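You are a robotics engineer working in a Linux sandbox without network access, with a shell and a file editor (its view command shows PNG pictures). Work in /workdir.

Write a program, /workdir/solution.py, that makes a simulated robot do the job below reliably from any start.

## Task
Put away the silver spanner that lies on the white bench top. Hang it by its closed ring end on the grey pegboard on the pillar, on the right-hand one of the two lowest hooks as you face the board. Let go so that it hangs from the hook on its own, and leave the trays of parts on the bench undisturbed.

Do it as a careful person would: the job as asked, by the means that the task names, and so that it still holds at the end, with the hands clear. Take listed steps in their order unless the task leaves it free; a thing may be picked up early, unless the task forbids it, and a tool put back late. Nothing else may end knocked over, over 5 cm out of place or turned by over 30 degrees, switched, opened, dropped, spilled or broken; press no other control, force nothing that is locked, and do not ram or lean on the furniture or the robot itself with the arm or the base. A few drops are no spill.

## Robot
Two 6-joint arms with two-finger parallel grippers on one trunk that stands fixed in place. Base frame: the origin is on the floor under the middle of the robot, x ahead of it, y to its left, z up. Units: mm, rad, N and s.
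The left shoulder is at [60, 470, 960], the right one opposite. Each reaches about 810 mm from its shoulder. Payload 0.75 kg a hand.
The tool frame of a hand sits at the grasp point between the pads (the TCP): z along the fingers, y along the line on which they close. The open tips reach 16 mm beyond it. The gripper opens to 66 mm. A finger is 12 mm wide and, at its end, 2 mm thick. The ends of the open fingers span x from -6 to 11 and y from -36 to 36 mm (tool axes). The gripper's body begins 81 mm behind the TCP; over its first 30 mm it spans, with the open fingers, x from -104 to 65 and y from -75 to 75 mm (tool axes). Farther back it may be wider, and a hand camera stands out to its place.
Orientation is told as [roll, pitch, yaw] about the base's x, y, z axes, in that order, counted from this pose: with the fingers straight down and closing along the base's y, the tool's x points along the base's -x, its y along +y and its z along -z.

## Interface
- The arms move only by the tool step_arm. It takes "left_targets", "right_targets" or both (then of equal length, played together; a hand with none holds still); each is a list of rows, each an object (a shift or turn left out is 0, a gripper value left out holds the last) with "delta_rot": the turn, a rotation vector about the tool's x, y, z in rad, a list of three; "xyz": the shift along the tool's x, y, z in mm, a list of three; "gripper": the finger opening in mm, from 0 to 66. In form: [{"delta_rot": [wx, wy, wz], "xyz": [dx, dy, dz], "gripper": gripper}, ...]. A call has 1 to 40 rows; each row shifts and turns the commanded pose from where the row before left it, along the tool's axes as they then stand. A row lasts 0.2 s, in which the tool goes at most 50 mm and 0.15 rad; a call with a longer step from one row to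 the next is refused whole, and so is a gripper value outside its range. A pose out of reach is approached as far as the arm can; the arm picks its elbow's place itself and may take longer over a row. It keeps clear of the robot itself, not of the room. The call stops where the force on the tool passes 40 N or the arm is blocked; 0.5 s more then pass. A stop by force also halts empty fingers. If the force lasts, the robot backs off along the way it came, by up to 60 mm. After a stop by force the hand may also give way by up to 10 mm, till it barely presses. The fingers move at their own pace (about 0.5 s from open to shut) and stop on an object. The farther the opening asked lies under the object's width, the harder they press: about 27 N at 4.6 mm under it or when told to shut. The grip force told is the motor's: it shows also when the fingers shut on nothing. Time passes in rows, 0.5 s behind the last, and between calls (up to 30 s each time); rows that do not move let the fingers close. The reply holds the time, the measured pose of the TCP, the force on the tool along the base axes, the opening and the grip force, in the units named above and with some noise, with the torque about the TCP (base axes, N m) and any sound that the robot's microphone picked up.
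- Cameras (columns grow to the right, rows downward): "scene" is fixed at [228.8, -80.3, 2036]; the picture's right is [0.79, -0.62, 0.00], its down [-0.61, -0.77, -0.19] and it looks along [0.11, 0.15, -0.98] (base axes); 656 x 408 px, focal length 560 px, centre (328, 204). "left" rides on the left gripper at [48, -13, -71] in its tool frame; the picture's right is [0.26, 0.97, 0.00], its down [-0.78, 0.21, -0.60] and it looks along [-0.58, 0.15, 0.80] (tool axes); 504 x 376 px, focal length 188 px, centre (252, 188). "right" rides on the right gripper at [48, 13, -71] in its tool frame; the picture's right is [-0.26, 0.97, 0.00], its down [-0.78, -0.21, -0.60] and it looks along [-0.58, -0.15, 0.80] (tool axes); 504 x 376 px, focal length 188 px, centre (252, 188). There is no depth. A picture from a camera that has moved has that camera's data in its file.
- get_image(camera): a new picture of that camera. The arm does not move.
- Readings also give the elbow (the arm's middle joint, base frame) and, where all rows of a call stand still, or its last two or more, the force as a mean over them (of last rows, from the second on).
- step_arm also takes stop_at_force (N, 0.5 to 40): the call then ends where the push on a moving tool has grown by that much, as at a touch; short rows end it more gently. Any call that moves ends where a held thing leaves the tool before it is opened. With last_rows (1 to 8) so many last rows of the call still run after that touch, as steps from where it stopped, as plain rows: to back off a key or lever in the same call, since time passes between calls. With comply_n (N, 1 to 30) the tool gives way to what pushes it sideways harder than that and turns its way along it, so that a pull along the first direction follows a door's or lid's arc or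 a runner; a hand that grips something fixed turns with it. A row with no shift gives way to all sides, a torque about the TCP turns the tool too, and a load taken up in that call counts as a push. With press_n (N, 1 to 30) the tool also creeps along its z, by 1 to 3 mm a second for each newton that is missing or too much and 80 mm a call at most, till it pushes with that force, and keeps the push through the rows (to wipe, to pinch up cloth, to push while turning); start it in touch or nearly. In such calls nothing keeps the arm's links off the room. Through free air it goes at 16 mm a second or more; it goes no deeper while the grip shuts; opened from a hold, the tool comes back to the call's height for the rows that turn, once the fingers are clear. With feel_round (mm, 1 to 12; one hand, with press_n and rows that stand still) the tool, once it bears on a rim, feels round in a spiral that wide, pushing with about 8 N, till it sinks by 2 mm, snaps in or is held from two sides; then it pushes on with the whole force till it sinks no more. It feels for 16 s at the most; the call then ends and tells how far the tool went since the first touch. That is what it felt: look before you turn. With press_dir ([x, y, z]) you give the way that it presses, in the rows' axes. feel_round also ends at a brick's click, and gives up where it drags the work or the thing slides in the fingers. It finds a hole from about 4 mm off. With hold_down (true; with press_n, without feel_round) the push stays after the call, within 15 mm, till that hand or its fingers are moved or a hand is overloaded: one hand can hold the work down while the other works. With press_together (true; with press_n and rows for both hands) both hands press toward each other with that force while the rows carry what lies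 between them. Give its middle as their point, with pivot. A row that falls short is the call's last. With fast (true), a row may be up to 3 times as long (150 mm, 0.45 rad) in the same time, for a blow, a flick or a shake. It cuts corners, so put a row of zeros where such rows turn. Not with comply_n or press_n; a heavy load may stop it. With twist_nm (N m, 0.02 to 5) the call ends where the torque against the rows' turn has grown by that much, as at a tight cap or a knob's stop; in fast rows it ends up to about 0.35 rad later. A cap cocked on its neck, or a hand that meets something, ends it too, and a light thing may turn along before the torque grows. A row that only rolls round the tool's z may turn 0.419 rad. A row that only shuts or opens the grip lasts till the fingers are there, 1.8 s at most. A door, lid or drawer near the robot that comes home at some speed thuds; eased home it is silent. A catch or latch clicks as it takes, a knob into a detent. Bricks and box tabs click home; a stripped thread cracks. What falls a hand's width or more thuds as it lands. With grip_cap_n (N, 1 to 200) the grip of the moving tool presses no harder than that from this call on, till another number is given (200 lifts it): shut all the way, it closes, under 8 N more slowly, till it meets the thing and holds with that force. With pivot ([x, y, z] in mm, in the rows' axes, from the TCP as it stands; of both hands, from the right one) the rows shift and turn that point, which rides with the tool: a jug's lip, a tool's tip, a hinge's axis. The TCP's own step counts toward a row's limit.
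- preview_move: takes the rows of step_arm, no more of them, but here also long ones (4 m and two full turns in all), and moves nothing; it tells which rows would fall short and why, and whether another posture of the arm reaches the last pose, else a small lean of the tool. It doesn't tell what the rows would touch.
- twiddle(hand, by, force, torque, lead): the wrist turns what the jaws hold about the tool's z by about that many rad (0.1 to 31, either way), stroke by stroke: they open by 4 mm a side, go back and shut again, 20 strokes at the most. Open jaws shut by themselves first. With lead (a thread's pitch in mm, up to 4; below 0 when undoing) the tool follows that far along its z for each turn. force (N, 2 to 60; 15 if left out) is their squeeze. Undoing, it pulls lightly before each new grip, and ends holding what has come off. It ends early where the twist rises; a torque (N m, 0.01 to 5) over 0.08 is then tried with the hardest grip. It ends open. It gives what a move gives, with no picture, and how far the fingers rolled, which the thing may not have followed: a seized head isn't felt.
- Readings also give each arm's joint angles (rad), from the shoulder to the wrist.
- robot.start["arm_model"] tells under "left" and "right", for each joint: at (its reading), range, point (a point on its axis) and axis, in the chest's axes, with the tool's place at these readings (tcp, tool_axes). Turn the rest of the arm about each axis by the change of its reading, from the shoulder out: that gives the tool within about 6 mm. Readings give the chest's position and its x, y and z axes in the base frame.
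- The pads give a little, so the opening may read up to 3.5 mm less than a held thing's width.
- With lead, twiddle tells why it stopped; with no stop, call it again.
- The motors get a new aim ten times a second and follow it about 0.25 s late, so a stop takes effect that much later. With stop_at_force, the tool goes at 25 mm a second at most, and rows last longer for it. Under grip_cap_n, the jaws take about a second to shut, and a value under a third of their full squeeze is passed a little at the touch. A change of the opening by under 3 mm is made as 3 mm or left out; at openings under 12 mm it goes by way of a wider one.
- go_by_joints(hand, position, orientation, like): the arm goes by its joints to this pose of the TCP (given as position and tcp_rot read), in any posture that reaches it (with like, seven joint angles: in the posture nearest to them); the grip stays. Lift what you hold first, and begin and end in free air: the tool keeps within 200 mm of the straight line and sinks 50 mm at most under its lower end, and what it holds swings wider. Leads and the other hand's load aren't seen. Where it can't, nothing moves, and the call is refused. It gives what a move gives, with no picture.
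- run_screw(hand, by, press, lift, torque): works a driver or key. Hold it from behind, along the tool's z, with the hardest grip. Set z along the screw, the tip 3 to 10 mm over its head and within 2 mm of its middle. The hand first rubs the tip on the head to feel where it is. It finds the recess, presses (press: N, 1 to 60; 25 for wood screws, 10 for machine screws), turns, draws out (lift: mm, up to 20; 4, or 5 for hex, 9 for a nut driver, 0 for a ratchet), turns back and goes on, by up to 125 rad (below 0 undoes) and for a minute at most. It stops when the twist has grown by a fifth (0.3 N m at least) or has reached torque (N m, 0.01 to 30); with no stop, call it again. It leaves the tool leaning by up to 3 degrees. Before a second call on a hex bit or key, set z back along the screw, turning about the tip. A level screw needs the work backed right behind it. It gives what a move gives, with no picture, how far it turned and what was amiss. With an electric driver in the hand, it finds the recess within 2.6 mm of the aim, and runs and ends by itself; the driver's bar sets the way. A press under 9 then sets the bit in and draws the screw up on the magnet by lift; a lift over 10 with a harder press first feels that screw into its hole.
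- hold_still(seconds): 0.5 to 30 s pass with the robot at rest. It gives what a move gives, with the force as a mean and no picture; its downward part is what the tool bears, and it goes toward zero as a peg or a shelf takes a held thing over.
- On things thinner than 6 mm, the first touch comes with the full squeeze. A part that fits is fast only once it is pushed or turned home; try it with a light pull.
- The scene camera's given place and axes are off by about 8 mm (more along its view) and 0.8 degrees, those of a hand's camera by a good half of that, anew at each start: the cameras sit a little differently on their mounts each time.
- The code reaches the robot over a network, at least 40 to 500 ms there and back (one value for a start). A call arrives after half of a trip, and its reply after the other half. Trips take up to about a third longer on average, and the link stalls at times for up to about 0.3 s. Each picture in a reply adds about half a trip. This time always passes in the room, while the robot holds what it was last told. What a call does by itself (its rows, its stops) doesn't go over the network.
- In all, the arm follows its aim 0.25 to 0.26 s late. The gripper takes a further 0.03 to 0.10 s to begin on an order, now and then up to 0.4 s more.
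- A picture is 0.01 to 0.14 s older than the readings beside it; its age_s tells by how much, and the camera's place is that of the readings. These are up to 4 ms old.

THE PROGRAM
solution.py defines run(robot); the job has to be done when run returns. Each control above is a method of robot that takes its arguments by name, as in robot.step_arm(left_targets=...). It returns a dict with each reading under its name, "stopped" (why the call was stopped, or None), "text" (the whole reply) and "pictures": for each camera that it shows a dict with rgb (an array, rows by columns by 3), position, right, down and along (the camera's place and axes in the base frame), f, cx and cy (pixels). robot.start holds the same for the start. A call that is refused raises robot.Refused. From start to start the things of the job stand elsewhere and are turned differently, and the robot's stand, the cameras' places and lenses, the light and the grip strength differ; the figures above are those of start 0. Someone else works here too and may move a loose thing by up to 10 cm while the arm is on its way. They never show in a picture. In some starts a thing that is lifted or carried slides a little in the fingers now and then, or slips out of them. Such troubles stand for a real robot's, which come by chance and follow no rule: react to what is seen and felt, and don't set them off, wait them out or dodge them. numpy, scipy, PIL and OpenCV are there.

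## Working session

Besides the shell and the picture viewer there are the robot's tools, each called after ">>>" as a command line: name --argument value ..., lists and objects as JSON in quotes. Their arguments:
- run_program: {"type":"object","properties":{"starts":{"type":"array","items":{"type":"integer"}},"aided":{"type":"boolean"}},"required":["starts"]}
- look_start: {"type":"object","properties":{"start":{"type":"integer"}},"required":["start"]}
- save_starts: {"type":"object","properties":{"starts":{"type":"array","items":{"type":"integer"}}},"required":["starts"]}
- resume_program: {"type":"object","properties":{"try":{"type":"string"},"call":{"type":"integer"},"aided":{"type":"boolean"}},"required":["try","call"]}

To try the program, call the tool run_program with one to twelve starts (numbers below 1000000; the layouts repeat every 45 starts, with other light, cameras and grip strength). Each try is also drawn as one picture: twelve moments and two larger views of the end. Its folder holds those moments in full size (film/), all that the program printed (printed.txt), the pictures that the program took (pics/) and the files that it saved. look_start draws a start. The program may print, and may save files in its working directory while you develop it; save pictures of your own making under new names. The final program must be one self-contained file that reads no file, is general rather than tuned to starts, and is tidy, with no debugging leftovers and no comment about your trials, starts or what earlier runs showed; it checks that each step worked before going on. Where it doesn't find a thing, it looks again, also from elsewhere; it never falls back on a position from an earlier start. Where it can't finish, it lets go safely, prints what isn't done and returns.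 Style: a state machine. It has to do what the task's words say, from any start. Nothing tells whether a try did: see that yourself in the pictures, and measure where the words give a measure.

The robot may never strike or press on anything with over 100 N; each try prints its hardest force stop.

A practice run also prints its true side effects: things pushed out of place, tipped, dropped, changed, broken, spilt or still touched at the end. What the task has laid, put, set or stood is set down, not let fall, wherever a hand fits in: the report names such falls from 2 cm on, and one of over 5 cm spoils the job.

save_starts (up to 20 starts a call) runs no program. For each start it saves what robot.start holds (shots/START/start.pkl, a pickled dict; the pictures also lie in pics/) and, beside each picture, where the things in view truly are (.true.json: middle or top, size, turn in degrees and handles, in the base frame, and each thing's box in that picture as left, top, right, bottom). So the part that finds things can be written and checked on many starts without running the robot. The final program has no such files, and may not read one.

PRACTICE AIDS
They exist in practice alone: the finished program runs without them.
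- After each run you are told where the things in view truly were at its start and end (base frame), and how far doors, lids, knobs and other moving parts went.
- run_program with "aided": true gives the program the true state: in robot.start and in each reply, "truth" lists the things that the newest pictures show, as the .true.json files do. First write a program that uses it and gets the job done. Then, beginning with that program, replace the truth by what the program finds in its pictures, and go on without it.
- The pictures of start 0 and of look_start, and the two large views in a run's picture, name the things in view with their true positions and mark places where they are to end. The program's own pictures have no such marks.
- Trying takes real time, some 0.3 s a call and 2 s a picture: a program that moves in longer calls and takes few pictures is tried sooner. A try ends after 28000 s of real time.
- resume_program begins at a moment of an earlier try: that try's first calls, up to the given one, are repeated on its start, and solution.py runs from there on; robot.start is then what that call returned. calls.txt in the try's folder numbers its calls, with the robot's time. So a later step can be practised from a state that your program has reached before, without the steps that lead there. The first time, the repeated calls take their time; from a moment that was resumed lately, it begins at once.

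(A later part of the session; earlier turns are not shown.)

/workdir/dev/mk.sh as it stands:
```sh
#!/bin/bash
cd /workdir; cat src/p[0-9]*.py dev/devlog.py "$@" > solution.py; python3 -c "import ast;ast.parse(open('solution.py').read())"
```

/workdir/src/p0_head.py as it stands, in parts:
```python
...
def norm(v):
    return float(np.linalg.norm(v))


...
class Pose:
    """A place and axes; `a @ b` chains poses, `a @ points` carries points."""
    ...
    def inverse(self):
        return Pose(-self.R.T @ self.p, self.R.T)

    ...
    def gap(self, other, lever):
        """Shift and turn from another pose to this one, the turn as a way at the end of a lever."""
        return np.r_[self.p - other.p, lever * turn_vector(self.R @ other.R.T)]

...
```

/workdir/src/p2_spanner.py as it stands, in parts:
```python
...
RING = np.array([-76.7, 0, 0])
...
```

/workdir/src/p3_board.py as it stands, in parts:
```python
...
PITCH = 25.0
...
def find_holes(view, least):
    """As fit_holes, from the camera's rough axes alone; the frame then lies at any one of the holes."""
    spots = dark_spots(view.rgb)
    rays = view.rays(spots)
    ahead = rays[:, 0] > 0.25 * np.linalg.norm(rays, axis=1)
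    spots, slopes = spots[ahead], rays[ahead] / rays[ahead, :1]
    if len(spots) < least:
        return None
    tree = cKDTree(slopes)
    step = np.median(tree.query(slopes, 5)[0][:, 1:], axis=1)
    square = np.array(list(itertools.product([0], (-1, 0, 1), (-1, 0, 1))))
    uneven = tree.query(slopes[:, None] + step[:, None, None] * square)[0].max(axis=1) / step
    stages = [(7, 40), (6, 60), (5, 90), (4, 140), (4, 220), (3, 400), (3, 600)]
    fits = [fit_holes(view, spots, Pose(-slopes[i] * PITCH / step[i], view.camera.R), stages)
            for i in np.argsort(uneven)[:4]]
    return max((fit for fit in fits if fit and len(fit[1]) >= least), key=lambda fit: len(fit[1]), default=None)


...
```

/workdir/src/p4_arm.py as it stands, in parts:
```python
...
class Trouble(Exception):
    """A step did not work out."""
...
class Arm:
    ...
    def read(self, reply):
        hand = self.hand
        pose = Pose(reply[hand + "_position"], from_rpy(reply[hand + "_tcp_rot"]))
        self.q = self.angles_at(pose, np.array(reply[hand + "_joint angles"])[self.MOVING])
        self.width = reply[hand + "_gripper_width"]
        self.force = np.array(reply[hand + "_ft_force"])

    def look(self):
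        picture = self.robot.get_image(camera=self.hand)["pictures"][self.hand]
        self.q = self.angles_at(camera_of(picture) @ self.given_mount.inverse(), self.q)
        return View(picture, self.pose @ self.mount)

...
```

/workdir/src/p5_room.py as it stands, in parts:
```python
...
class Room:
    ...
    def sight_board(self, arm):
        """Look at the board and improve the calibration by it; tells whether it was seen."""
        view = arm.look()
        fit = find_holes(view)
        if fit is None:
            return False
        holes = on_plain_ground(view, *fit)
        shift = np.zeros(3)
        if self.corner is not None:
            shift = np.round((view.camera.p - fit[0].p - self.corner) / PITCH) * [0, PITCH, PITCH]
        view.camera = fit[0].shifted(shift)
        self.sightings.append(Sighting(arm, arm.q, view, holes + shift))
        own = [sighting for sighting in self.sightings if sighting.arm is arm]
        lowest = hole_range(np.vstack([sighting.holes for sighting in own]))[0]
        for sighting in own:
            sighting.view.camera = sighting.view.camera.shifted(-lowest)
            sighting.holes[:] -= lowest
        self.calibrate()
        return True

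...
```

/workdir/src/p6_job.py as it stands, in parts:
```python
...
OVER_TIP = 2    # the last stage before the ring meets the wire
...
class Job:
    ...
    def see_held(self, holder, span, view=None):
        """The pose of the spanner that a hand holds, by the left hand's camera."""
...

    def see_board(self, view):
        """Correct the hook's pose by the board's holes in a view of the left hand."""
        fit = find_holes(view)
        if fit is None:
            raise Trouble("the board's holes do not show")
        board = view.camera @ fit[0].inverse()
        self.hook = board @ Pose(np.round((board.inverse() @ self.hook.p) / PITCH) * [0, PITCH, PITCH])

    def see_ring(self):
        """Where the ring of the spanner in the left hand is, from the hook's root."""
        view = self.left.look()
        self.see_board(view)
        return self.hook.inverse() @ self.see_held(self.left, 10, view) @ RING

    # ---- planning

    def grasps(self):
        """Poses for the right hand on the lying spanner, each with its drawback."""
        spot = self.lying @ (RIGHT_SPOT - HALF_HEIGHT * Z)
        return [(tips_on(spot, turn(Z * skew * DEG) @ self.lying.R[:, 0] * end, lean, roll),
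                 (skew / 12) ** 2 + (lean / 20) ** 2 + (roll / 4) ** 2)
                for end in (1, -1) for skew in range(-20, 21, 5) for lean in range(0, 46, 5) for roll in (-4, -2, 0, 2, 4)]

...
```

View /workdir/v/m.png

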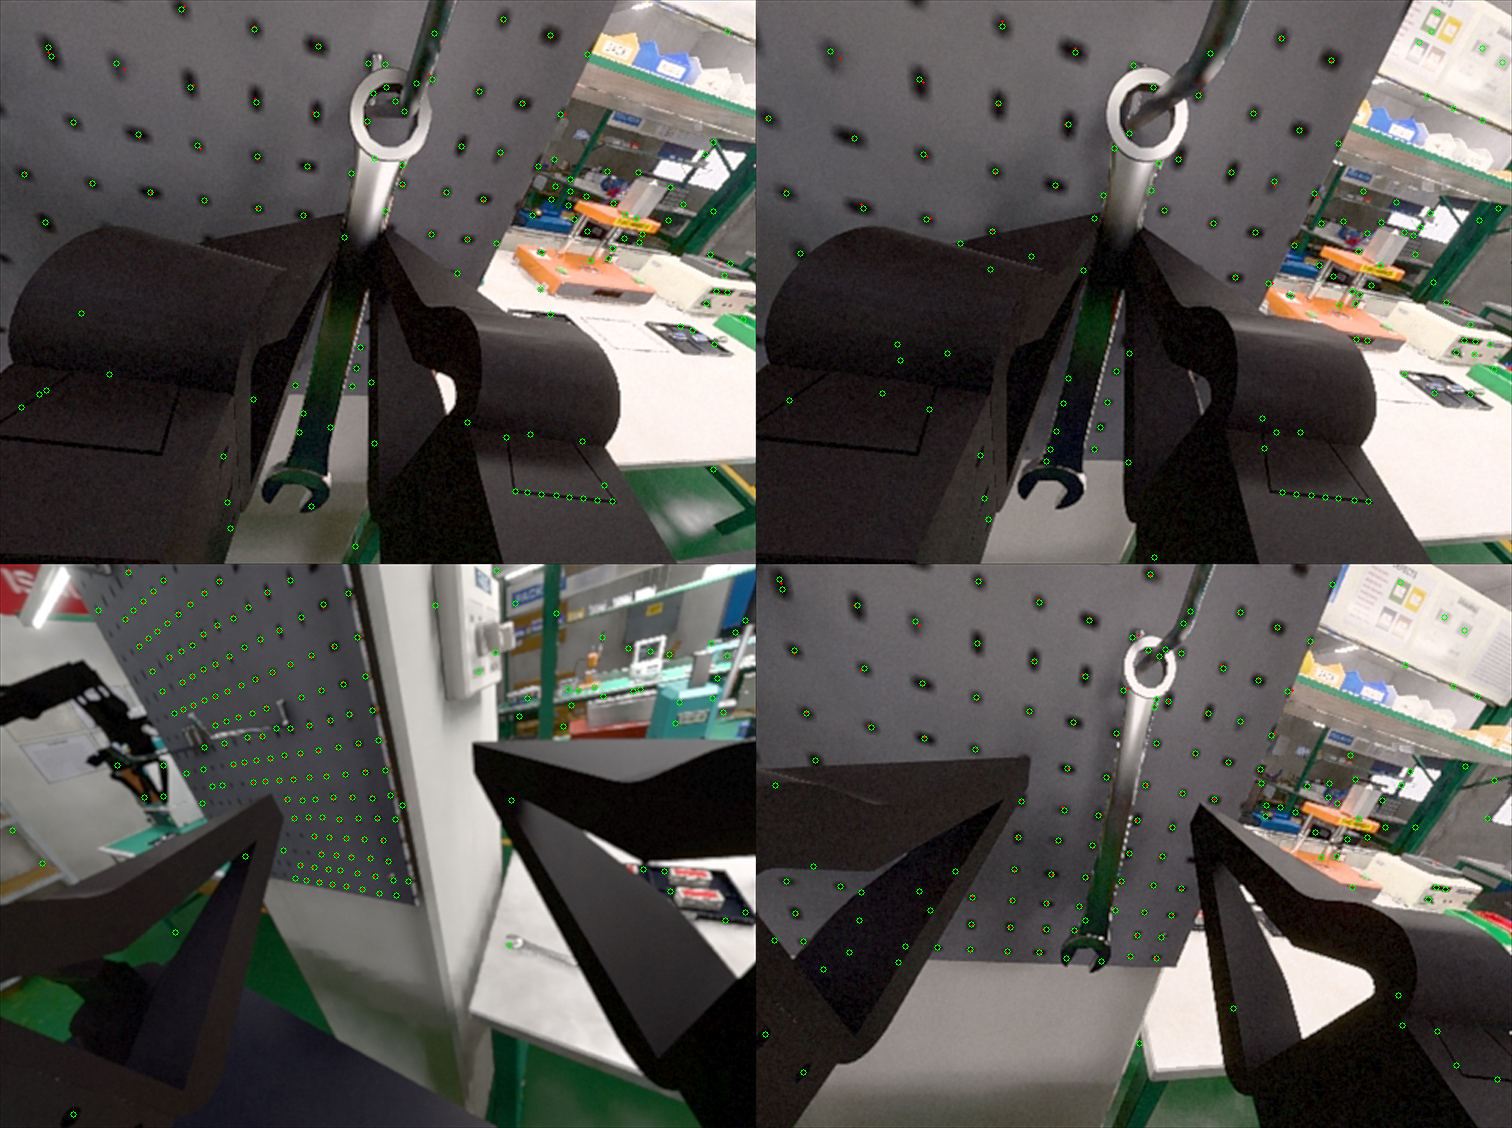

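```bash
cd /workdir && python3 - <<'E'
p='src/p5_room.py'; s=open(p).read()
s=s.replace("fit = find_holes(view)","fit = find_holes(view, 40)"); open(p,'w').write(s)
p='src/p3_board.py'; s=open(p).read()
s=s.replace('"""As fit_holes, from the camera\'s rough axes alone; the frame then lies at any one of the holes."""','"""As fit_holes, with at least so many holes, from the camera\'s rough axes alone.\n\n    The frame then lies at any one of the holes.\n    """')
open(p,'w').write(s)
p='src/p6_job.py'; s=open(p).read()
a=s.index("    def see_board("); b=s.index("    # ---- planning")
s=s[:a]+'''    def see_board(self, view):
        """Correct the hook's pose by the board's holes in a view of the left hand; tells whether they showed."""
        fit = find_holes(view, 20)
        if fit is None:
            return False
        board = view.camera @ fit[0].inverse()
        hook = board @ Pose(np.round((board.inverse() @ self.hook.p) / PITCH) * [0, PITCH, PITCH])
        if norm(hook.gap(self.hook, 100)) > 18:
            return False
        self.hook = hook
        return True

    def see_ring(self):
        """Where the ring of the spanner in the left hand is, from the hook's root."""
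        view = self.left.look()
        if not self.see_board(view) and self.stage <= OVER_TIP:
            raise Trouble("the board's holes do not show")
        return self.hook.inverse() @ self.see_held(self.left, 10, view) @ RING

'''+s[b:]
open(p,'w').write(s)
E
dev/mk.sh
```

```text
(no output)
```

>>> run_program --starts '[18,5,10,26,29,19,4,8]' --aided true

```text
start 18: the program ran to its end; ended at 599 s after 207 calls; force stops 0; side effects: spanner on the floor; picture: runs/014_start18/film.png
truly, at the start (base frame, mm): spanner middle [584.0, -78.0, 804.0], turned 142.0 degrees; bottom right pegboard hook top [379.0, 191.0, 1227.0], turned -90.0 degrees
truly, at the end (base frame, mm): spanner middle [217.0, -353.0, 4.0], turned 68.0 degrees; bottom right pegboard hook top [379.0, 191.0, 1227.0], turned -90.0 degrees
truly, parts that move: machine fan switch turns from 0 (shut) to 90 (open) degrees: -0 at the start, -0 to -0 on the way, -0 at the end; aisle fan switch turns from 0 (shut) to 90 (open) degrees: 0 at the start, 0 to 0 on the way, 0 at the end; air press left button slides from 0 (shut) to 4 (open) mm: -0 at the start, -0 to -0 on the way, -0 at the end; arbor press ram slides from 0 (shut) to 86 (open) mm: -0 at the start, -0 to -0 on the way, -0 at the end
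Trouble in hand_over: the right arm stopped: stopped in row 20 (right hand): the held thing left the tool; the commanded pose is now the measured one.
Trouble in find_spanner: the spanner is not to be seen.
Trouble in find_spanner: the spanner is not to be seen.
Trouble in find_spanner: the spanner is not to be seen.
Trouble in find_spanner: the spanner is not to be seen.
Trouble in find_spanner: the spanner is not to be seen.
Trouble in find_spanner: the spanner is not to be seen.
Trouble in find_spanner: the spanner is not to be seen.
Not done: the spanner is not seen to hang on the hook.
find_boar find_hook find_span pick_up pull_clos find_span pick_up hand_over recover find_span recover find_span recover find_span recover find_span recover find_span recover find_span recover find_span recover give_up t=599

start 5: the program ran to its end; ended at 736 s after 289 calls; force stops 0; side effects: spanner on the floor; picture: runs/014_start5/film.png
truly, at the start (base frame, mm): spanner middle [655.0, -222.0, 804.0], turned 85.0 degrees; bottom right pegboard hook top [379.0, 141.0, 1227.0], turned -90.0 degrees
truly, at the end (base frame, mm): spanner middle [346.0, -164.0, 4.0], turned -4.0 degrees; bottom right pegboard hook top [379.0, 141.0, 1227.0], turned -90.0 degrees
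truly, parts that move: machine fan switch turns from 0 (shut) to 90 (open) degrees: -0 at the start, -0 to -0 on the way, -0 at the end; arbor press ram slides from 0 (shut) to 86 (open) mm: -0 at the start, -0 to -0 on the way, -0 at the end; air press power switch turns from 0 (shut) to 90 (open) degrees: 0 at the start, 0 to 0 on the way, 0 at the end; arbor press lever turns from 0 (shut) to 100 (open) degrees: -0 at the start, -0 to -0 on the way, -0 at the end; air press left button slides from 0 (shut) to 4 (open) mm: -0 at the start, -0 to -0 on the way, -0 at the end
Trouble in pick_up: the right arm stopped: stopped in row 3 (right hand): the held thing left the tool; the commanded pose is now the measured one.
Trouble in pick_up: the spanner is no longer where it lay.
Trouble in pick_up: the right arm stopped: stopped in row 6 (right hand): the held thing left the tool; the commanded pose is now the measured one.
Trouble in pick_up: the right arm stopped: stopped in row 7 (right hand): the held thing left the tool; the commanded pose is now the measured one.
Trouble in pick_up: the right arm stopped: stopped in row 6 (right hand): the held thing left the tool; the commanded pose is now the measured one.
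Trouble in hand_over: the right arm stopped: stopped in row 16 (right hand): the held thing left the tool; the commanded pose is now the measured one.
Trouble in find_spanner: the spanner is not to be seen.
Trouble in find_spanner: the spanner is not to be seen.
Trouble in find_spanner: the spanner is not to be seen.
Trouble in find_spanner: the spanner is not to be seen.
Trouble in find_spanner: the spanner is not to be seen.
Trouble in find_spanner: the spanner is not to be seen.
Trouble in find_spanner: the spanner is not to be seen.
Not done: the spanner is not seen to hang on the hook.
find_boar find_hook find_span pick_up pull_clos find_span pick_up recover find_span pick_up recover find_span pick_up recover find_span pick_up recover find_span pick_up recover find_span pick_up hand_over recover find_span recover find_span recover find_span recover find_span recover find_span recover find_span recover find_span recover give_up t=736

start 10: the program ran to its end; ended at 323 s after 136 calls; force stops 0; side effects: none; picture: runs/014_start10/film.png
truly, at the start (base frame, mm): spanner middle [624.0, -246.0, 804.0], turned -73.0 degrees; bottom right pegboard hook top [379.0, 91.0, 1227.0], turned -90.0 degrees
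truly, at the end (base frame, mm): spanner middle [383.0, 92.0, 1144.0], turned 166.0 degrees; bottom right pegboard hook top [379.0, 91.0, 1227.0], turned -90.0 degrees; machine fan switch middle [632.0, -60.0, 1255.0], turned to -0.0 degrees (shut 0.0, open 90.0)
truly, parts that move: machine fan switch turns from 0 (shut) to 90 (open) degrees: -0 at the start, -0 to -0 on the way, -0 at the end
The spanner hangs on the hook.
find_boar find_hook find_span pick_up pull_clos find_span pick_up pull_clos find_span pick_up hand_over go_to_hoo thread let_go check_han t=323

start 26: the program ran to its end; ended at 233 s after 112 calls; force stops 0; side effects: none; picture: runs/014_start26/film.png
truly, at the start (base frame, mm): spanner middle [658.0, -257.0, 804.0], turned 96.0 degrees; bottom right pegboard hook top [429.0, 91.0, 1227.0], turned -90.0 degrees
truly, at the end (base frame, mm): spanner middle [432.0, 92.0, 1145.0], turned 165.0 degrees; bottom right pegboard hook top [429.0, 91.0, 1227.0], turned -90.0 degrees; machine fan switch middle [682.0, -60.0, 1255.0], turned to -0.0 degrees (shut 0.0, open 90.0)
truly, parts that move: machine fan switch turns from 0 (shut) to 90 (open) degrees: -0 at the start, -0 to -0 on the way, -0 at the end
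The spanner hangs on the hook.
find_boar find_hook find_span pick_up pull_clos find_span pick_up hand_over go_to_hoo thread let_go check_han t=233

start 29: the program ran to its end; ended at 442 s after 186 calls; force stops 1, the hardest at 40 N; side effects: shield tray was pushed out of place; open jack was pushed out of place; picture: runs/014_start29/film.png
truly, at the start (base frame, mm): spanner middle [691.0, -314.0, 804.0], turned 68.0 degrees; bottom right pegboard hook top [429.0, 141.0, 1227.0], turned -90.0 degrees
truly, at the end (base frame, mm): spanner middle [608.0, -318.0, 804.0], turned -139.0 degrees; bottom right pegboard hook top [429.0, 141.0, 1227.0], turned -90.0 degrees; unpressed network jack middle [760.0, -424.0, 813.0], turned -112.0 degrees; parts tray middle [751.0, -465.0, 808.0], turned -109.0 degrees; unlocked pin housing middle [811.0, -297.0, 815.0], turned -87.0 degrees; unpressed network jack middle [753.0, -523.0, 813.0], turned -149.0 degrees; unlocked pin housing middle [810.0, -203.0, 815.0], turned -94.0 degrees; parts tray middle [840.0, -250.0, 808.0], turned -90.0 degrees; unlocked pin housing middle [871.0, -298.0, 815.0], turned -94.0 degrees; unlocked pin housing middle [870.0, -203.0, 815.0], turned -90.0 degrees
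truly, parts that move: machine fan switch turns from 0 (shut) to 90 (open) degrees: -0 at the start, -0 to -0 on the way, -0 at the end; arbor press ram slides from 0 (shut) to 86 (open) mm: -0 at the start, -0 to -0 on the way, -0 at the end; air press left button slides from 0 (shut) to 4 (open) mm: -0 at the start, -0 to -0 on the way, -0 at the end; arbor press lever turns from 0 (shut) to 100 (open) degrees: -0 at the start, -0 to -0 on the way, -0 at the end; air press ram slides from 0 (shut) to 78 (open) mm: -0 at the start, -0 to -0 on the way, -0 at the end; air press power switch turns from 0 (shut) to 90 (open) degrees: 0 at the start, 0 to 0 on the way, 0 at the end
Trouble in pick_up: the right hand shut to 0 mm, not on the shaft.
Trouble in hand_over: the right arm stopped: stopped in row 10 (right hand): the held thing left the tool; the commanded pose is now the measured one.
Trouble in hand_over: the right arm does not get to its posture.
Trouble in hand_over: the right arm does not get to its posture.
Trouble in hand_over: the right arm does not get to its posture.
Trouble in hand_over: the right arm does not get to its posture.
Trouble in hand_over: the right arm does not get to its posture.
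Trouble in hand_over: the right arm does not get to its posture.
Trouble in give_up: the right arm does not get to its posture.
Trouble in give_up: the right arm does not get to its posture.
Trouble in give_up: the right arm does not get to its posture.
Trouble in recover: the right arm stopped: stopped in row 6 (right hand): the force on the tool passed its limit at 40 N (the readings are from after the stop); the commanded pose is now the measured one.
Not done: the spanner is not seen to hang on the hook.
find_boar find_hook find_span pick_up pull_clos find_span pick_up recover find_span pick_up hand_over recover find_span pick_up hand_over recover hand_over recover hand_over recover hand_over recover hand_over recover hand_over recover give_up recover give_up recover give_up recover recover give_up t=442

start 19: the program ran to its end; ended at 199 s after 97 calls; force stops 0; side effects: none; picture: runs/014_start19/film.png
truly, at the start (base frame, mm): spanner middle [575.0, -91.0, 804.0], turned 78.0 degrees; bottom right pegboard hook top [379.0, 141.0, 1227.0], turned -90.0 degrees
truly, at the end (base frame, mm): spanner middle [386.0, 142.0, 1144.0], turned 167.0 degrees; bottom right pegboard hook top [379.0, 141.0, 1227.0], turned -90.0 degrees; machine fan switch middle [632.0, -10.0, 1255.0], turned to -0.0 degrees (shut 0.0, open 90.0)
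truly, parts that move: machine fan switch turns from 0 (shut) to 90 (open) degrees: -0 at the start, -0 to -0 on the way, -0 at the end; aisle fan switch turns from 0 (shut) to 90 (open) degrees: 0 at the start, 0 to 0 on the way, 0 at the end
The spanner hangs on the hook.
find_boar find_hook find_span pick_up hand_over go_to_hoo thread let_go check_han t=199

start 4: the program ran to its end; ended at 203 s after 100 calls; force stops 0; side effects: none; picture: runs/014_start4/film.png
truly, at the start (base frame, mm): spanner middle [586.0, -263.0, 804.0], turned 151.0 degrees; bottom right pegboard hook top [429.0, 141.0, 1227.0], turned -90.0 degrees
truly, at the end (base frame, mm): spanner middle [432.0, 142.0, 1145.0], turned 159.0 degrees; bottom right pegboard hook top [429.0, 141.0, 1227.0], turned -90.0 degrees; machine fan switch middle [682.0, -10.0, 1255.0], turned to -0.0 degrees (shut 0.0, open 90.0)
truly, parts that move: machine fan switch turns from 0 (shut) to 90 (open) degrees: -0 at the start, -0 to -0 on the way, -0 at the end
The spanner hangs on the hook.
find_boar find_hook find_span pick_up hand_over go_to_hoo thread let_go check_han t=203

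start 8: the program ran to its end; ended at 86 s after 35 calls; force stops 0; side effects: none; picture: runs/014_start8/film.png
truly, at the start (base frame, mm): spanner middle [614.0, -308.0, 804.0], turned 116.0 degrees; bottom right pegboard hook top [429.0, 41.0, 1227.0], turned -90.0 degrees
truly, at the end (base frame, mm): spanner middle [656.0, -230.0, 804.0], turned 118.0 degrees; bottom right pegboard hook top [429.0, 41.0, 1227.0], turned -90.0 degrees; unlocked pin housing middle [810.0, -303.0, 815.0], turned -94.0 degrees; unlocked pin housing middle [811.0, -397.0, 815.0], turned -87.0 degrees; parts tray middle [840.0, -350.0, 808.0], turned -90.0 degrees; unlocked pin housing middle [870.0, -303.0, 815.0], turned -90.0 degrees; unlocked pin housing middle [871.0, -398.0, 815.0], turned -94.0 degrees; unpressed network jack middle [840.0, -543.0, 813.0], turned -94.0 degrees; parts tray middle [840.0, -590.0, 808.0], turned -90.0 degrees; unpressed network jack middle [841.0, -637.0, 813.0], turned -87.0 degrees
truly, parts that move: machine fan switch turns from 0 (shut) to 90 (open) degrees: -0 at the start, -0 to -0 on the way, -0 at the end; aisle fan switch turns from 0 (shut) to 90 (open) degrees: 0 at the start, 0 to 0 on the way, 0 at the end
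Trouble in pick_up: the spanner is no longer where it lay.
Trouble in recover: a move of the left arm was refused: 66.1 is not a number from 0 to 66.
Trouble in recover: a move of the left arm was refused: 66.1 is not a number from 0 to 66.
Trouble in recover: a move of the left arm was refused: 66.1 is not a number from 0 to 66.
Trouble in recover: a move of the left arm was refused: 66.1 is not a number from 0 to 66.
Trouble in recover: a move of the left arm was refused: 66.1 is not a number from 0 to 66.
Trouble in recover: a move of the left arm was refused: 66.1 is not a number from 0 to 66.
Trouble in recover: a move of the left arm was refused: 66.1 is not a number from 0 to 66.
Not done: the spanner is not seen to hang on the hook.
find_boar find_hook find_span pick_up recover recover recover recover recover recover recover t=83
```

```bash
cd /workdir && awk '/== pick_up/{f=1} f' runs/014_start5/log.txt | grep -v "find_lying" | cut -c1-200 | awk '/PRINT Trouble in find_sp/{exit} {print}' | grep -v "mv r [2-3] " | head -150
```

```text
[64] == pick_up
[64]    plan_touch 9.67 [ 0.23  0.71  1.28  0.92  0.73 -1.42]
[64] == pull_closer
[64]    plan_touch 1.93 [ 0.48  0.7   1.33 -0.85  0.55  1.23]
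[71]   mv r 23 [ 659. -251.  880.] err [ 1.8 -4.4 -0.9] [-1.   0.1  0.4] q [ 0.48  0.71  1.33 -0.85  0.55  1.21] lag [-3.  2. -6. -0.  9. -2.] F [-1. -0.  5.] w 65.9
[74]   mv r 8 [ 687. -240.  845.] err [-2.4  1.2 -3.9] [ 0.4  0.8 -0. ] q [ 0.48  0.86  1.15 -0.8   0.56  1.18] lag [ -2.   4.  -2.  13.   2. -15.] F [-17.  -9.   4.] w 65.9
[90]   mv r 1 [ 688. -240.  817.] err [ 0.1  0.2 -0. ] [ 0.1 -0.  -0. ] q [ 0.48  0.92  1.15 -0.89  0.53  1.29] lag [  0.   4.  -6.   3.   8. -12.] F [-13.  -5.   6.] w 65.9
[96]   mv r 26 [ 556. -226.  814.] err [ 2.2 -0.5  1.5] [ 0.2 -0.2 -0.3] q [ 0.64  0.63  1.74 -1.38  0.54  1.97] lag [ -6.  24. -12.   5.   3. -13.] F [10.  4. -4.] w 65.9
[98]   mv r 6 [ 567. -228.  841.] err [-1.4 -2.2 -8.6] [-0.4  0.7 -0.3] q [ 0.63  0.61  1.71 -1.27  0.54  1.84] lag [ 0. 38.  3.  1.  3. -6.] F [-0.  2. -8.] w 65.9
[98] == find_spanner
[99]    grip right 66 65.9
[106]   mv r 25 [ 534. -245.  958.] err [ 0.4 -0.6 -9.3] [-1.1  0.7 -0.4] q [0.33 0.51 1.24 0.4  1.27 1.91] lag [  6.  40.   1. -13.  -1.   2.] F [ 0.  0. -7.] w 65.9
[106] look 8 right find_spanner [550.0, -210.0, 804.0] 82.0 1
[106] == pick_up
[106]    plan_touch 0.91 [ 0.42  0.64  1.24  0.29  1.12 -1.  ]
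[110]    grip right 48 47.9
[118]   mv r 37 [ 542. -211.  881.] err [ 2.8 -0.3  5.3] [ 0.1 -0.6 -0.6] q [ 0.42  0.63  1.23  0.29  1.12 -0.99] lag [-3.  3. -6. -7.  7.  4.] F [-1. -0.  4.] w 47.9
[118] look 9 right pick_up [550.0, -210.0, 804.0] 82.0 1
[118]    follow_lying [ 555.  -227.6  809.5] 82 [0.52 0.57 0.   0.48]
[121]   mv r 8 [ 559. -203.  846.] err [-2.6  1.1 -1.2] [ 0.3  0.2 -0.2] q [ 0.42  0.75  1.16  0.3   1.09 -1.04] lag [-0. -2.  8. -7. -1.  6.] F [-16.  -7.   2.] w 47.9
[122] look 10 right pick_up [550.0, -210.0, 804.0] 82.0 1
[122]    follow_lying [ 554.7 -229.9  808.2] 83 [0.51 0.53 0.   0.5 ]
[125]   mv r 6 [ 558. -206.  830.] err [0.3 0.1 2.1] [-0.1  0.3 -0.1] q [ 0.42  0.77  1.16  0.3   1.07 -1.05] lag [  3.   4. -16.  -9.  14.  14.] F [2. 1. 6.] w 47.9
[135]   mv r 1 [ 559. -206.  817.] err [ 0.  -0.1  0.1] [-0.   0.1  0. ] q [ 0.42  0.79  1.18  0.31  1.04 -1.06] lag [-2.  4. -7. -7.  3.  8.] F [-5. -2.  3.] w 47.5
[135] look 11 right pick_up [550.0, -210.0, 804.0] 82.0 1
[135]    follow_lying [ 555.2 -225.5  803.8] 82 [0.62 0.65 0.   0.6 ]
[137]    grip right 0 13.3
[139]   mv r 6 [ 558. -207.  842.] err [-1.9 -1.1 -7.5] [-0.4  0.8 -0.3] q [ 0.42  0.77  1.16  0.3   1.1  -1.05] lag [-2. 49. -0. -6.  1.  3.] F [ 0. -0. -9.] w 13.3
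[141]   mv r 7 [ 531. -221.  904.] err [ 20.2  11.3 -47.2] [ 0.4 -0.8  0.1] q [ 0.42  0.71  1.19  0.3   1.11 -1.05] lag [0. 0. 0. 0. 0. 0.] F [-6. -1. -2.] w 0.0
[141] PRINT Trouble in pick_up: the right arm stopped: stopped in row 3 (right hand): the held thing left the tool; the commanded pose is now the measured one.
[141] == recover
[142]    grip left 65.9 65.9
[144]    grip right 0 0.0
[146]    grip right 48 48.2
[146] == find_spanner
[147]    grip right 66 65.9
[150]   mv r 8 [ 519. -230.  953.] err [ 0.7  1.9 12.2] [ 1.6 -1.3  0.3] q [ 0.61  0.48  1.23 -0.26  1.31 -0.75] lag [ -5.  23.  -2.   3. -12.  -2.] F [16. 11. -1.] w 65.9
[150] look 12 right find_spanner [543.0, -209.0, 804.0] 80.0 1
[150] == pick_up
[150]    plan_touch 0.68 [ 0.43  0.63  1.25  0.3   1.12 -1.06]
[154]    grip right 48 47.9
[156]   mv r 8 [ 535. -206.  879.] err [-0.1  0.4  7.6] [-0.1 -0.4  0.4] q [ 0.44  0.62  1.25  0.29  1.13 -1.06] lag [  4. -13.  -8.  -9.   8.   7.] F [-2. -1.  3.] w 47.9
[156] look 13 right pick_up [543.0, -209.0, 804.0] 80.0 1
[156]    follow_lying [ 549.2 -224.1  807.9] 80 [0.53 0.56 0.   0.5 ]
[160]   mv r 9 [ 553. -200.  844.] err [-0.4  0.1 -0.1] [ 0.2 -0.1 -0.1] q [ 0.43  0.75  1.17  0.31  1.09 -1.09] lag [  4. -16.   7.  -6.   2.   6.] F [-16.  -7.   2.] w 47.9
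[160] look 14 right pick_up [610.0, -219.0, 804.0] 89.0 1
[160]    follow_lying [ 558.3 -231.6  808.2] 81 [0.07 0.05 0.   0.08]
[160] PRINT Trouble in pick_up: the spanner is no longer where it lay.
[160] == recover
[161]    grip left 65.9 65.9
[163]    grip right 48 47.9
[163] == find_spanner
[164]    grip right 66 65.9
[167]   mv r 8 [ 514. -229.  957.] err [-0.7  0.1 -3.6] [-0.3  0.5 -0. ] q [ 0.61  0.5   1.23 -0.26  1.34 -0.72] lag [-3. 26. -6.  3. -8. -2.] F [17. 10. -1.] w 65.9
[167] look 15 right find_spanner [610.0, -219.0, 804.0] 89.0 1
[167] == pick_up
[167]    plan_touch 5.22 [ 0.28  0.67  1.29  0.7   0.92 -1.37]
[170]    grip right 48 47.9
[174]   mv r 12 [ 590. -224.  880.] err [-0.4 -0.1 -0.6] [0.2 0.3 0.3] q [ 0.27  0.67  1.28  0.71  0.93 -1.37] lag [  2. -10. -10.  -2.  11.   2.] F [1. 0. 5.] w 47.9
[174] look 16 right pick_up [610.0, -219.0, 804.0] 89.0 1
[174]    follow_lying [ 616.7 -237.9  803.7] 90 [0.58 0.64 0.   0.54]
[177]   mv r 9 [ 616. -220.  840.] err [2.2 1.7 2.9] [ 0.3 -0.5 -0.5] q [ 0.27  0.82  1.14  0.71  0.91 -1.38] lag [  4. -13.   4.   2.   1.   6.] F [-19.  -5.   2.] w 47.9
[178] look 17 right pick_up [610.0, -219.0, 804.0] 89.0 1
[178]    follow_lying [ 613.  -242.4  805.7] 88 [0.58 0.71 0.   0.48]
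[181]   mv r 6 [ 613. -224.  828.] err [-1.7  0.  -2.8] [-0.   0.7  0.3] q [ 0.27  0.82  1.2   0.73  0.87 -1.39] lag [  3.  33. -13.   1.  12.  -2.] F [22.  6. -6.] w 47.9
[191]   mv r 1 [ 613. -224.  816.] err [-0. -0.  0.] [-0. -0. -0.] q [ 0.27  0.84  1.2   0.75  0.85 -1.42] lag [ -4. -11.  -9.   4.   1.   1.] F [ 4. -1.  8.] w 47.9
[191] look 18 right pick_up [610.0, -219.0, 804.0] 89.0 1
[191]    follow_lying [ 609.8 -251.2  807.3] 87 [0.58 0.9  0.   0.31]
[194]    grip right 0 13.3
[196]   mv r 6 [ 612. -224.  841.] err [-1.4 -0.  -4.7] [-0.3  0.2  0.1] q [ 0.27  0.8   1.2   0.72  0.88 -1.38] lag [-1. 31. 10.  1. -8. -5.] F [ 1.  1. -9.] w 13.3
[198]   mv r 7 [ 579. -238.  907.] err [  4.1   2.5 -11.9] [0.2 0.1 0.1] q [ 0.26  0.61  1.34  0.71  0.93 -1.36] lag [0. 0. 0. 0. 0. 0.] F [-5. -1. -1.] w 0.0
[198] PRINT Trouble in pick_up: the right arm stopped: stopped in row 6 (right hand): the held thing left the tool; the commanded pose is now the measured one.
[198] == recover
[199]    grip left 65.9 65.9
[201]    grip right 0 0.0
[202]    grip right 48 47.9
[202] == find_spanner
[204]    grip right 66 65.9
[212]   mv r 35 [ 575. -281.  954.] err [ 0.6 -0.3  6.6] [ 0.3 -0.4 -0.4] q [0.22 0.5  1.26 0.49 1.14 1.66] lag [ 2. 21.  6.  3. -6.  2.] F [ 7.  2. -5.] w 65.9
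[212] look 19 right find_spanner [590.0, -220.0, 804.0] 83.0 1
[212] == pick_up
[212]    plan_touch 2.58 [ 0.33  0.66  1.24  0.47  1.01 -1.18]
[216]    grip right 48 47.9
[224]   mv r 36 [ 577. -226.  880.] err [0.8 2.1 2.2] [ 0.1 -0.3  0.1] q [ 0.33  0.66  1.23  0.47  1.01 -1.18] lag [ -1. -14.   1.   3.   0.   5.] F [-12.  -4.   1.] w 47.9
[224] look 20 right pick_up [590.0, -220.0, 804.0] 83.0 1
[224]    follow_lying [ 592.  -241.6  810.1] 82 [0.54 0.67 0.   0.44]
[227]   mv r 7 [ 595. -221.  847.] err [-0.2  0.4 -1. ] [-0.2 -0.  -0.1] q [ 0.33  0.78  1.14  0.48  1.   -1.22] lag [  5. -13.   2.  -2.  -3.   8.] F [-20.  -6.  -0.] w 47.9
[227] look 21 right pick_up [590.0, -220.0, 804.0] 83.0 1
[227]    follow_lying [ 591.7 -244.8  810.1] 82 [0.54 0.62 0.   0.47]
[230]   mv r 6 [ 594. -224.  833.] err [-2.8 -0.7 -2.1] [0.  0.4 0.2] q [ 0.32  0.79  1.17  0.5   0.97 -1.25] lag [  4. -15.  -1.   3.  -2.   2.] F [-1.  0.  5.] w 47.9
[241]   mv r 1 [ 593. -223.  817.] err [-0.  -0.1  0. ] [ 0.  -0.  -0.1] q [ 0.32  0.82  1.17  0.51  0.94 -1.27] lag [  2. -13. -10.   2.  -4.   9.] F [12.  2.  8.] w 48.2
[241] look 22 right pick_up [590.0, -220.0, 804.0] 83.0 1
[241]    follow_lying [ 590.4 -249.2  808.4] 82 [0.52 0.75 0.   0.35]
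[243]    grip right 0 13.3
[245]   mv r 6 [ 592. -223.  842.] err [-1.7 -0.5 -7.3] [-0.2  1.  -0.1] q [ 0.32  0.79  1.15  0.5   1.   -1.24] lag [ 1. 35. -1.  2. -0.  9.] F [ 6.  2. -9.] w 13.3
[248]   mv r 7 [ 561. -237.  904.] err [0.6 0.2 3.5] [ 0.3 -0.8  0. ] q [ 0.31  0.58  1.29  0.48  1.06 -1.22] lag [0. 0. 0. 0. 0. 0.] F [-3. -1. -0.] w 0.0
[248] PRINT Trouble in pick_up: the right arm stopped: stopped in row 7 (right hand): the held thing left the tool; the commanded pose is now the measured one.
[248] == recover
[249]    grip left 65.9 65.9
[250]    grip right 0 0.0
[252]    grip right 48 48.2
[252] == find_spanner
[254]    grip right 66 65.9
[262]   mv r 38 [ 566. -273.  958.] err [ 0.5 -2.9  4.2] [-0.2 -0.8  0.7] q [0.24 0.5  1.23 0.44 1.2  1.81] lag [-0. 26.  0. -1. -1. -8.] F [ 5.  3. -6.] w 65.9
[262] look 23 right find_spanner [556.0, -226.0, 804.0] 78.0 1
[262] == pick_up
[262]    plan_touch 0.82 [ 0.39  0.64  1.23  0.3   1.13 -1.06]
[267]    grip right 48 47.9
[275]   mv r 37 [ 550. -227.  880.] err [-0.7 -0.6 -0. ] [-0.1  0.3 -0. ] q [ 0.39  0.64  1.23  0.3   1.14 -1.05] lag [ -3. -11.  -1.  -2.   5.   6.] F [-12.  -5.   2.] w 47.9
[275] look 24 right pick_up [556.0, -226.0, 804.0] 78.0 1
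[275]    follow_lying [ 561.  -243.5  807.8] 78 [0.54 0.57 0.   0.52]
[278]   mv r 8 [ 566. -220.  844.] err [-1.6  0.6 -0.8] [-0.1  0.2  0.3] q [ 0.39  0.76  1.15  0.31  1.11 -1.1 ] lag [ -1. -11.   2.  -3.   7.   3.] F [-16.  -7.   2.] w 47.9
[278] look 25 right pick_up [556.0, -226.0, 804.0] 78.0 1
[278]    follow_lying [ 559.2 -245.6  809.5] 78 [0.56 0.6  0.   0.54]
[280]   mv r 5 [ 564. -222.  832.] err [-0.1  0.3 -0.3] [-0.1 -0.   0. ] q [ 0.39  0.77  1.17  0.31  1.07 -1.1 ] lag [  1. -11. -10.  -4.   6.   1.] F [-0. -1.  5.] w 47.9
[291]   mv r 1 [ 565. -222.  817.] err [-0.1 -0.   0.1] [0.  0.1 0. ] q [ 0.39  0.79  1.18  0.31  1.04 -1.1 ] lag [ -1. -10. -12.  -2.  10.   2.] F [-6. -3.  7.] w 46.8
[291] look 26 right pick_up [556.0, -226.0, 804.0] 78.0 1
[291]    follow_lying [ 560.8 -242.7  803.6] 78 [0.62 0.65 0.   0.59]
[293]    grip right 0 13.3
[295]   mv r 6 [ 566. -222.  842.] err [ 0.4 -0.6 -3.1] [-0.1  0.1 -0.8] q [ 0.39  0.76  1.16  0.3   1.09 -1.07] lag [-2. 30.  4. -4. -6.  5.] F [ 6.  3. -9.] w 13.3
[298]   mv r 7 [ 540. -235.  908.] err [ 0.4  2.6 -4.6] [ 0.2 -0.1  0.4] q [ 0.38  0.58  1.26  0.29  1.17 -1.06] lag [0. 0. 0. 0. 0. 0.] F [-2. -1. -0.] w 0.0
[298] PRINT Trouble in pick_up: the right arm stopped: stopped in row 6 (right hand): the held thing left the tool; the commanded pose is now the measured one.
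[298] == recover
[299]    grip left 65.9 65.9
[300]    grip right 0 0.0
[302]    grip right 48 48.2
[302] == find_spanner
[304]    grip right 66 65.9
[306]   mv r 8 [ 525. -246.  953.] err [-1.6  0.2  2.6] [ 0.1 -0.   0.3] q [ 0.57  0.5   1.23 -0.26  1.33 -0.73] lag [-1. 22.  8. -3. -5. -0.] F [-0. -1. -8.] w 65.9
[306] look 27 right find_spanner [538.0, -230.0, 804.0] 86.0 1
[306] == pick_up
[306]    plan_touch 0.38 [ 0.43  0.63  1.25  0.23  1.18 -1.13]
[311]    grip right 48 47.9
[313]   mv r 7 [ 529. -225.  877.] err [-0.9  0.5  0.5] [-0.  -0.2  0.1] q [ 0.43  0.62  1.26  0.22  1.18 -1.13] lag [  3. -17.  -2.  -6.   0.   5.] F [0. 2. 5.] w 47.9
[313] look 28 right pick_up [538.0, -230.0, 804.0] 86.0 1
[313]    follow_lying [ 543.6 -245.1  807.2] 87 [0.53 0.6  0.   0.47]
[316]   mv r 7 [ 545. -219.  843.] err [ 1.7  1.4 -0.5] [0.2 0.  0. ] q [ 0.43  0.74  1.16  0.23  1.16 -1.17] lag [ 2. -9. -3. -2.  5.  3.] F [-19.  -7.   1.] w 47.9
[316] look 29 right pick_up [538.0, -230.0, 804.0] 86.0 1
[316]    follow_lying [ 543.9 -243.2  804. ] 87 [0.55 0.61 0.   0.51]
[318]   mv r 6 [ 545. -217.  826.] err [ 1.1 -0.1  2.3] [ 0.3 -0.1 -0.2] q [ 0.43  0.76  1.18  0.24  1.12 -1.18] lag [ -3. -11.  -8.   1.   5.   3.] F [2. 0. 4.] w 47.9
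[327]   mv r 1 [ 547. -217.  816.] err [ 0.1 -0.   0.1] [-0. -0. -0.] q [ 0.43  0.78  1.2   0.24  1.09 -1.18] lag [-1. -8. -4. -4.  5.  2.] F [-10.  -4.   4.] w 47.5
[327] look 30 right pick_up [538.0, -230.0, 804.0] 86.0 1
[327]    follow_lying [ 543.3 -243.7  804. ] 87 [0.6  0.57 0.   0.61]
[329]    grip right 0 13.7
[331]   mv r 6 [ 547. -217.  841.] err [-2.9 -1.7 -7.6] [-0.4  1.  -0.2] q [ 0.43  0.75  1.18  0.23  1.15 -1.16] lag [-1. 34.  3. -3. -4.  2.] F [ 0. -0. -9.] w 13.7
[334]   mv r 7 [ 521. -230.  904.] err [0.3 0.4 3.3] [ 0.  -0.7 -0.1] q [ 0.43  0.57  1.26  0.22  1.24 -1.14] lag [  4.  25.  -1.  -7. -12.   6.] F [19.  8. -4.] w 13.7
[334] == hand_over
[336]    grip left 48 47.9
[341]   mv l 22 [  89.   78. 1199.] err [-1.7  0.4 -1.4] [0.1 0.3 0.1] q [ 1.79 -0.46  2.02 -1.09  0.7  -0.55] lag [ 10.  24.  -2. -10.  18.  -2.] F [ -4. -11.   6.] w 47.9
[345]   mv r 15 [ 447. -149.  875.] err [1.7 0.5 3.3] [-0.1 -0.6  0.1] q [ 0.71  0.32  1.92 -0.03  0.28 -1.24] lag [0. 0. 0. 0. 0. 0.] F [-3. -1. -2.] w 0.0
```

```bash
cd /workdir && awk '/== pick_up/{f=1} f' runs/014_start18/log.txt | cut -c1-200 | awk '/PRINT Trouble in hand/{print;exit} {print}' | tail -32; sed -n 1,3p runs/014_start18/calls.txt; grep -n "left the" -B4 runs/014_start18/calls.txt | cut -c1-300
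```

```text
[92]   mv r 24 [ 521. -147.  807.] err [3.4 3.1 6.8] [ 0.7 -0.3 -1.2] q [ 0.52  0.62  1.75  1.47  0.3  -1.83] lag [  9.   8. -18.  -8. -10.  21.] F [14. 10. -2.] w 66.0
[94]   mv r 6 [ 529. -137.  839.] err [ -1.5  -3.  -14.3] [-0.7  1.4 -0.5] q [ 0.52  0.61  1.71  1.22  0.3  -1.56] lag [ -3.  41.   5. -17.  -1.  14.] F [-1. -1. -8.] w 66.0
[94] == find_spanner
[96]    grip right 66 66.0
[102]   mv r 25 [ 489. -144.  946.] err [  0.6   0.7 -13.5] [-0.5  1.2  0.4] q [ 0.79  0.59  1.17 -0.48  1.27 -1.62] lag [-5. 42.  2.  4. -2. -2.] F [-2. -3. -9.] w 66.0
[102] look 8 right find_spanner [521.0, -163.0, 804.0] 140.0 1
[102]    find_lying [ 511.8 -156.1  798.5] 141 [0.54 0.79 0.4  0.62] | [448.2 -35.5 792.6] -89 [0.17 0.47 0.19 0.32] |
[102] == pick_up
[102]    plan_touch 0.44 [ 0.68  0.66  1.2  -0.18  1.25  1.38]
[106]    grip right 48 47.9
[114]   mv r 39 [ 483. -160.  871.] err [-1.2  2.1 -3.2] [ 0.5  0.4 -0.3] q [ 0.68  0.67  1.2  -0.17  1.25  1.38] lag [  2.   5. -11.  -6.   2.  -3.] F [-2. -2.  3.] w 47.9
[114] look 9 right pick_up [521.0, -163.0, 804.0] 140.0 1
[114]    follow_lying [ 510.3 -154.1  799.5] 142 [0.66 0.82 0.49 0.68]
[117]   mv r 8 [ 499. -145.  834.] err [ 1.  -2.2  0.9] [-0.3 -0.4 -0.1] q [ 0.68  0.79  1.09 -0.19  1.23  1.38] lag [-6. -0.  9. -2. -1.  2.] F [-20. -16.  -0.] w 47.9
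[117] look 10 right pick_up [521.0, -163.0, 804.0] 140.0 1
[117]    follow_lying [ 511.  -153.3  799.6] 142 [0.62 0.72 0.46 0.69]
[119]   mv r 6 [ 499. -144.  820.] err [-0.3  0.1 -0.2] [-0.3  0.1  0.1] q [ 0.68  0.82  1.09 -0.18  1.21  1.38] lag [ -4.   3.   3. -12.   7.  -4.] F [-18. -16.   3.] w 47.9
[120]   mv r 2 [ 499. -144.  817.] err [-0.7 -1.1  0.5] [-0.2  0.2 -0.3] q [ 0.68  0.82  1.1  -0.18  1.21  1.38] lag [ 2.  2. -8. -9.  6.  1.] F [5. 5. 4.] w 47.9
[122]   mv r 3 [ 499. -144.  814.] err [-1.  -1.9 -0.2] [-0.3  0.4 -0.3] q [ 0.68  0.82  1.1  -0.18  1.2   1.38] lag [-0. -1. -7. -8.  7.  5.] F [ 1. -0.  4.] w 47.9
[123]   mv r 3 [ 499. -144.  811.] err [-1.2 -1.8  0.7] [-0.6  0.5 -0.1] q [ 0.68  0.83  1.1  -0.18  1.2   1.38] lag [ -6.   1. -11. -11.  15.   3.] F [-20. -17.   7.] w 48.6
[124]   mv r 3 [ 499. -144.  808.] err [-1.1 -1.6  3.7] [-0.5  0.4  0. ] q [ 0.68  0.83  1.1  -0.18  1.2   1.38] lag [ -6.  -5. -13. -11.  19.   1.] F [-11. -11.  11.] w 49.0
[125]   mv r 1 [ 498. -146.  812.] err [-0.4 -0.4  0.1] [-0.2  0.2 -0. ] q [ 0.68  0.83  1.09 -0.18  1.21  1.38] lag [ -6.   1. -12. -10.   6.   1.] F [-17. -14.   5.] w 47.9
[125] look 11 right pick_up [521.0, -163.0, 804.0] 140.0 1
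[125]    follow_lying [ 511.6 -152.8  799. ] 142 [0.6  0.72 0.47 0.61]
[127]    grip right 0 13.3
[129]   mv r 6 [ 497. -146.  837.] err [-0.   1.2 -0.7] [-0.1  0.3 -0. ] q [ 0.68  0.8   1.06 -0.18  1.27  1.37] lag [-4. 50. -3. -7.  5.  2.] F [ 1.  0. -9.] w 13.3
[131]   mv r 7 [ 477. -160.  906.] err [1.4 1.2 1.8] [ 0.1 -0.3  0.1] q [ 0.68  0.63  1.13 -0.18  1.37  1.36] lag [ -5.  51. -20.  -8.   3.   1.] F [21. 16. -3.] w 13.3
[131] == hand_over
[133]    grip left 48 47.9
[138]   mv l 23 [  89.   78. 1199.] err [-1.5 -0.1 -3.5] [ 0.3 -0.1 -0. ] q [ 1.8  -0.45  2.01 -1.07  0.67 -0.62] lag [ 11.  -0.   3. -17.  20.   3.] F [0. 4. 2.] w 47.9
[143]   mv r 39 [  75.  -12. 1166.] err [ 231.7   57.8 -160.6] [-56.6   6.2 -17.3] q [ 1.13  0.24  1.71 -0.08  0.24  1.45] lag [0. 0. 0. 0. 0. 0.] F [-2. -4. -3.] w 0.0
[143] PRINT Trouble in hand_over: the right arm stopped: stopped in row 20 (right hand): the held thing left the tool; the commanded pose is now the measured one.
1 9.0 s step_arm
2 9.7 s step_arm
3 13.1 s step_arm
```

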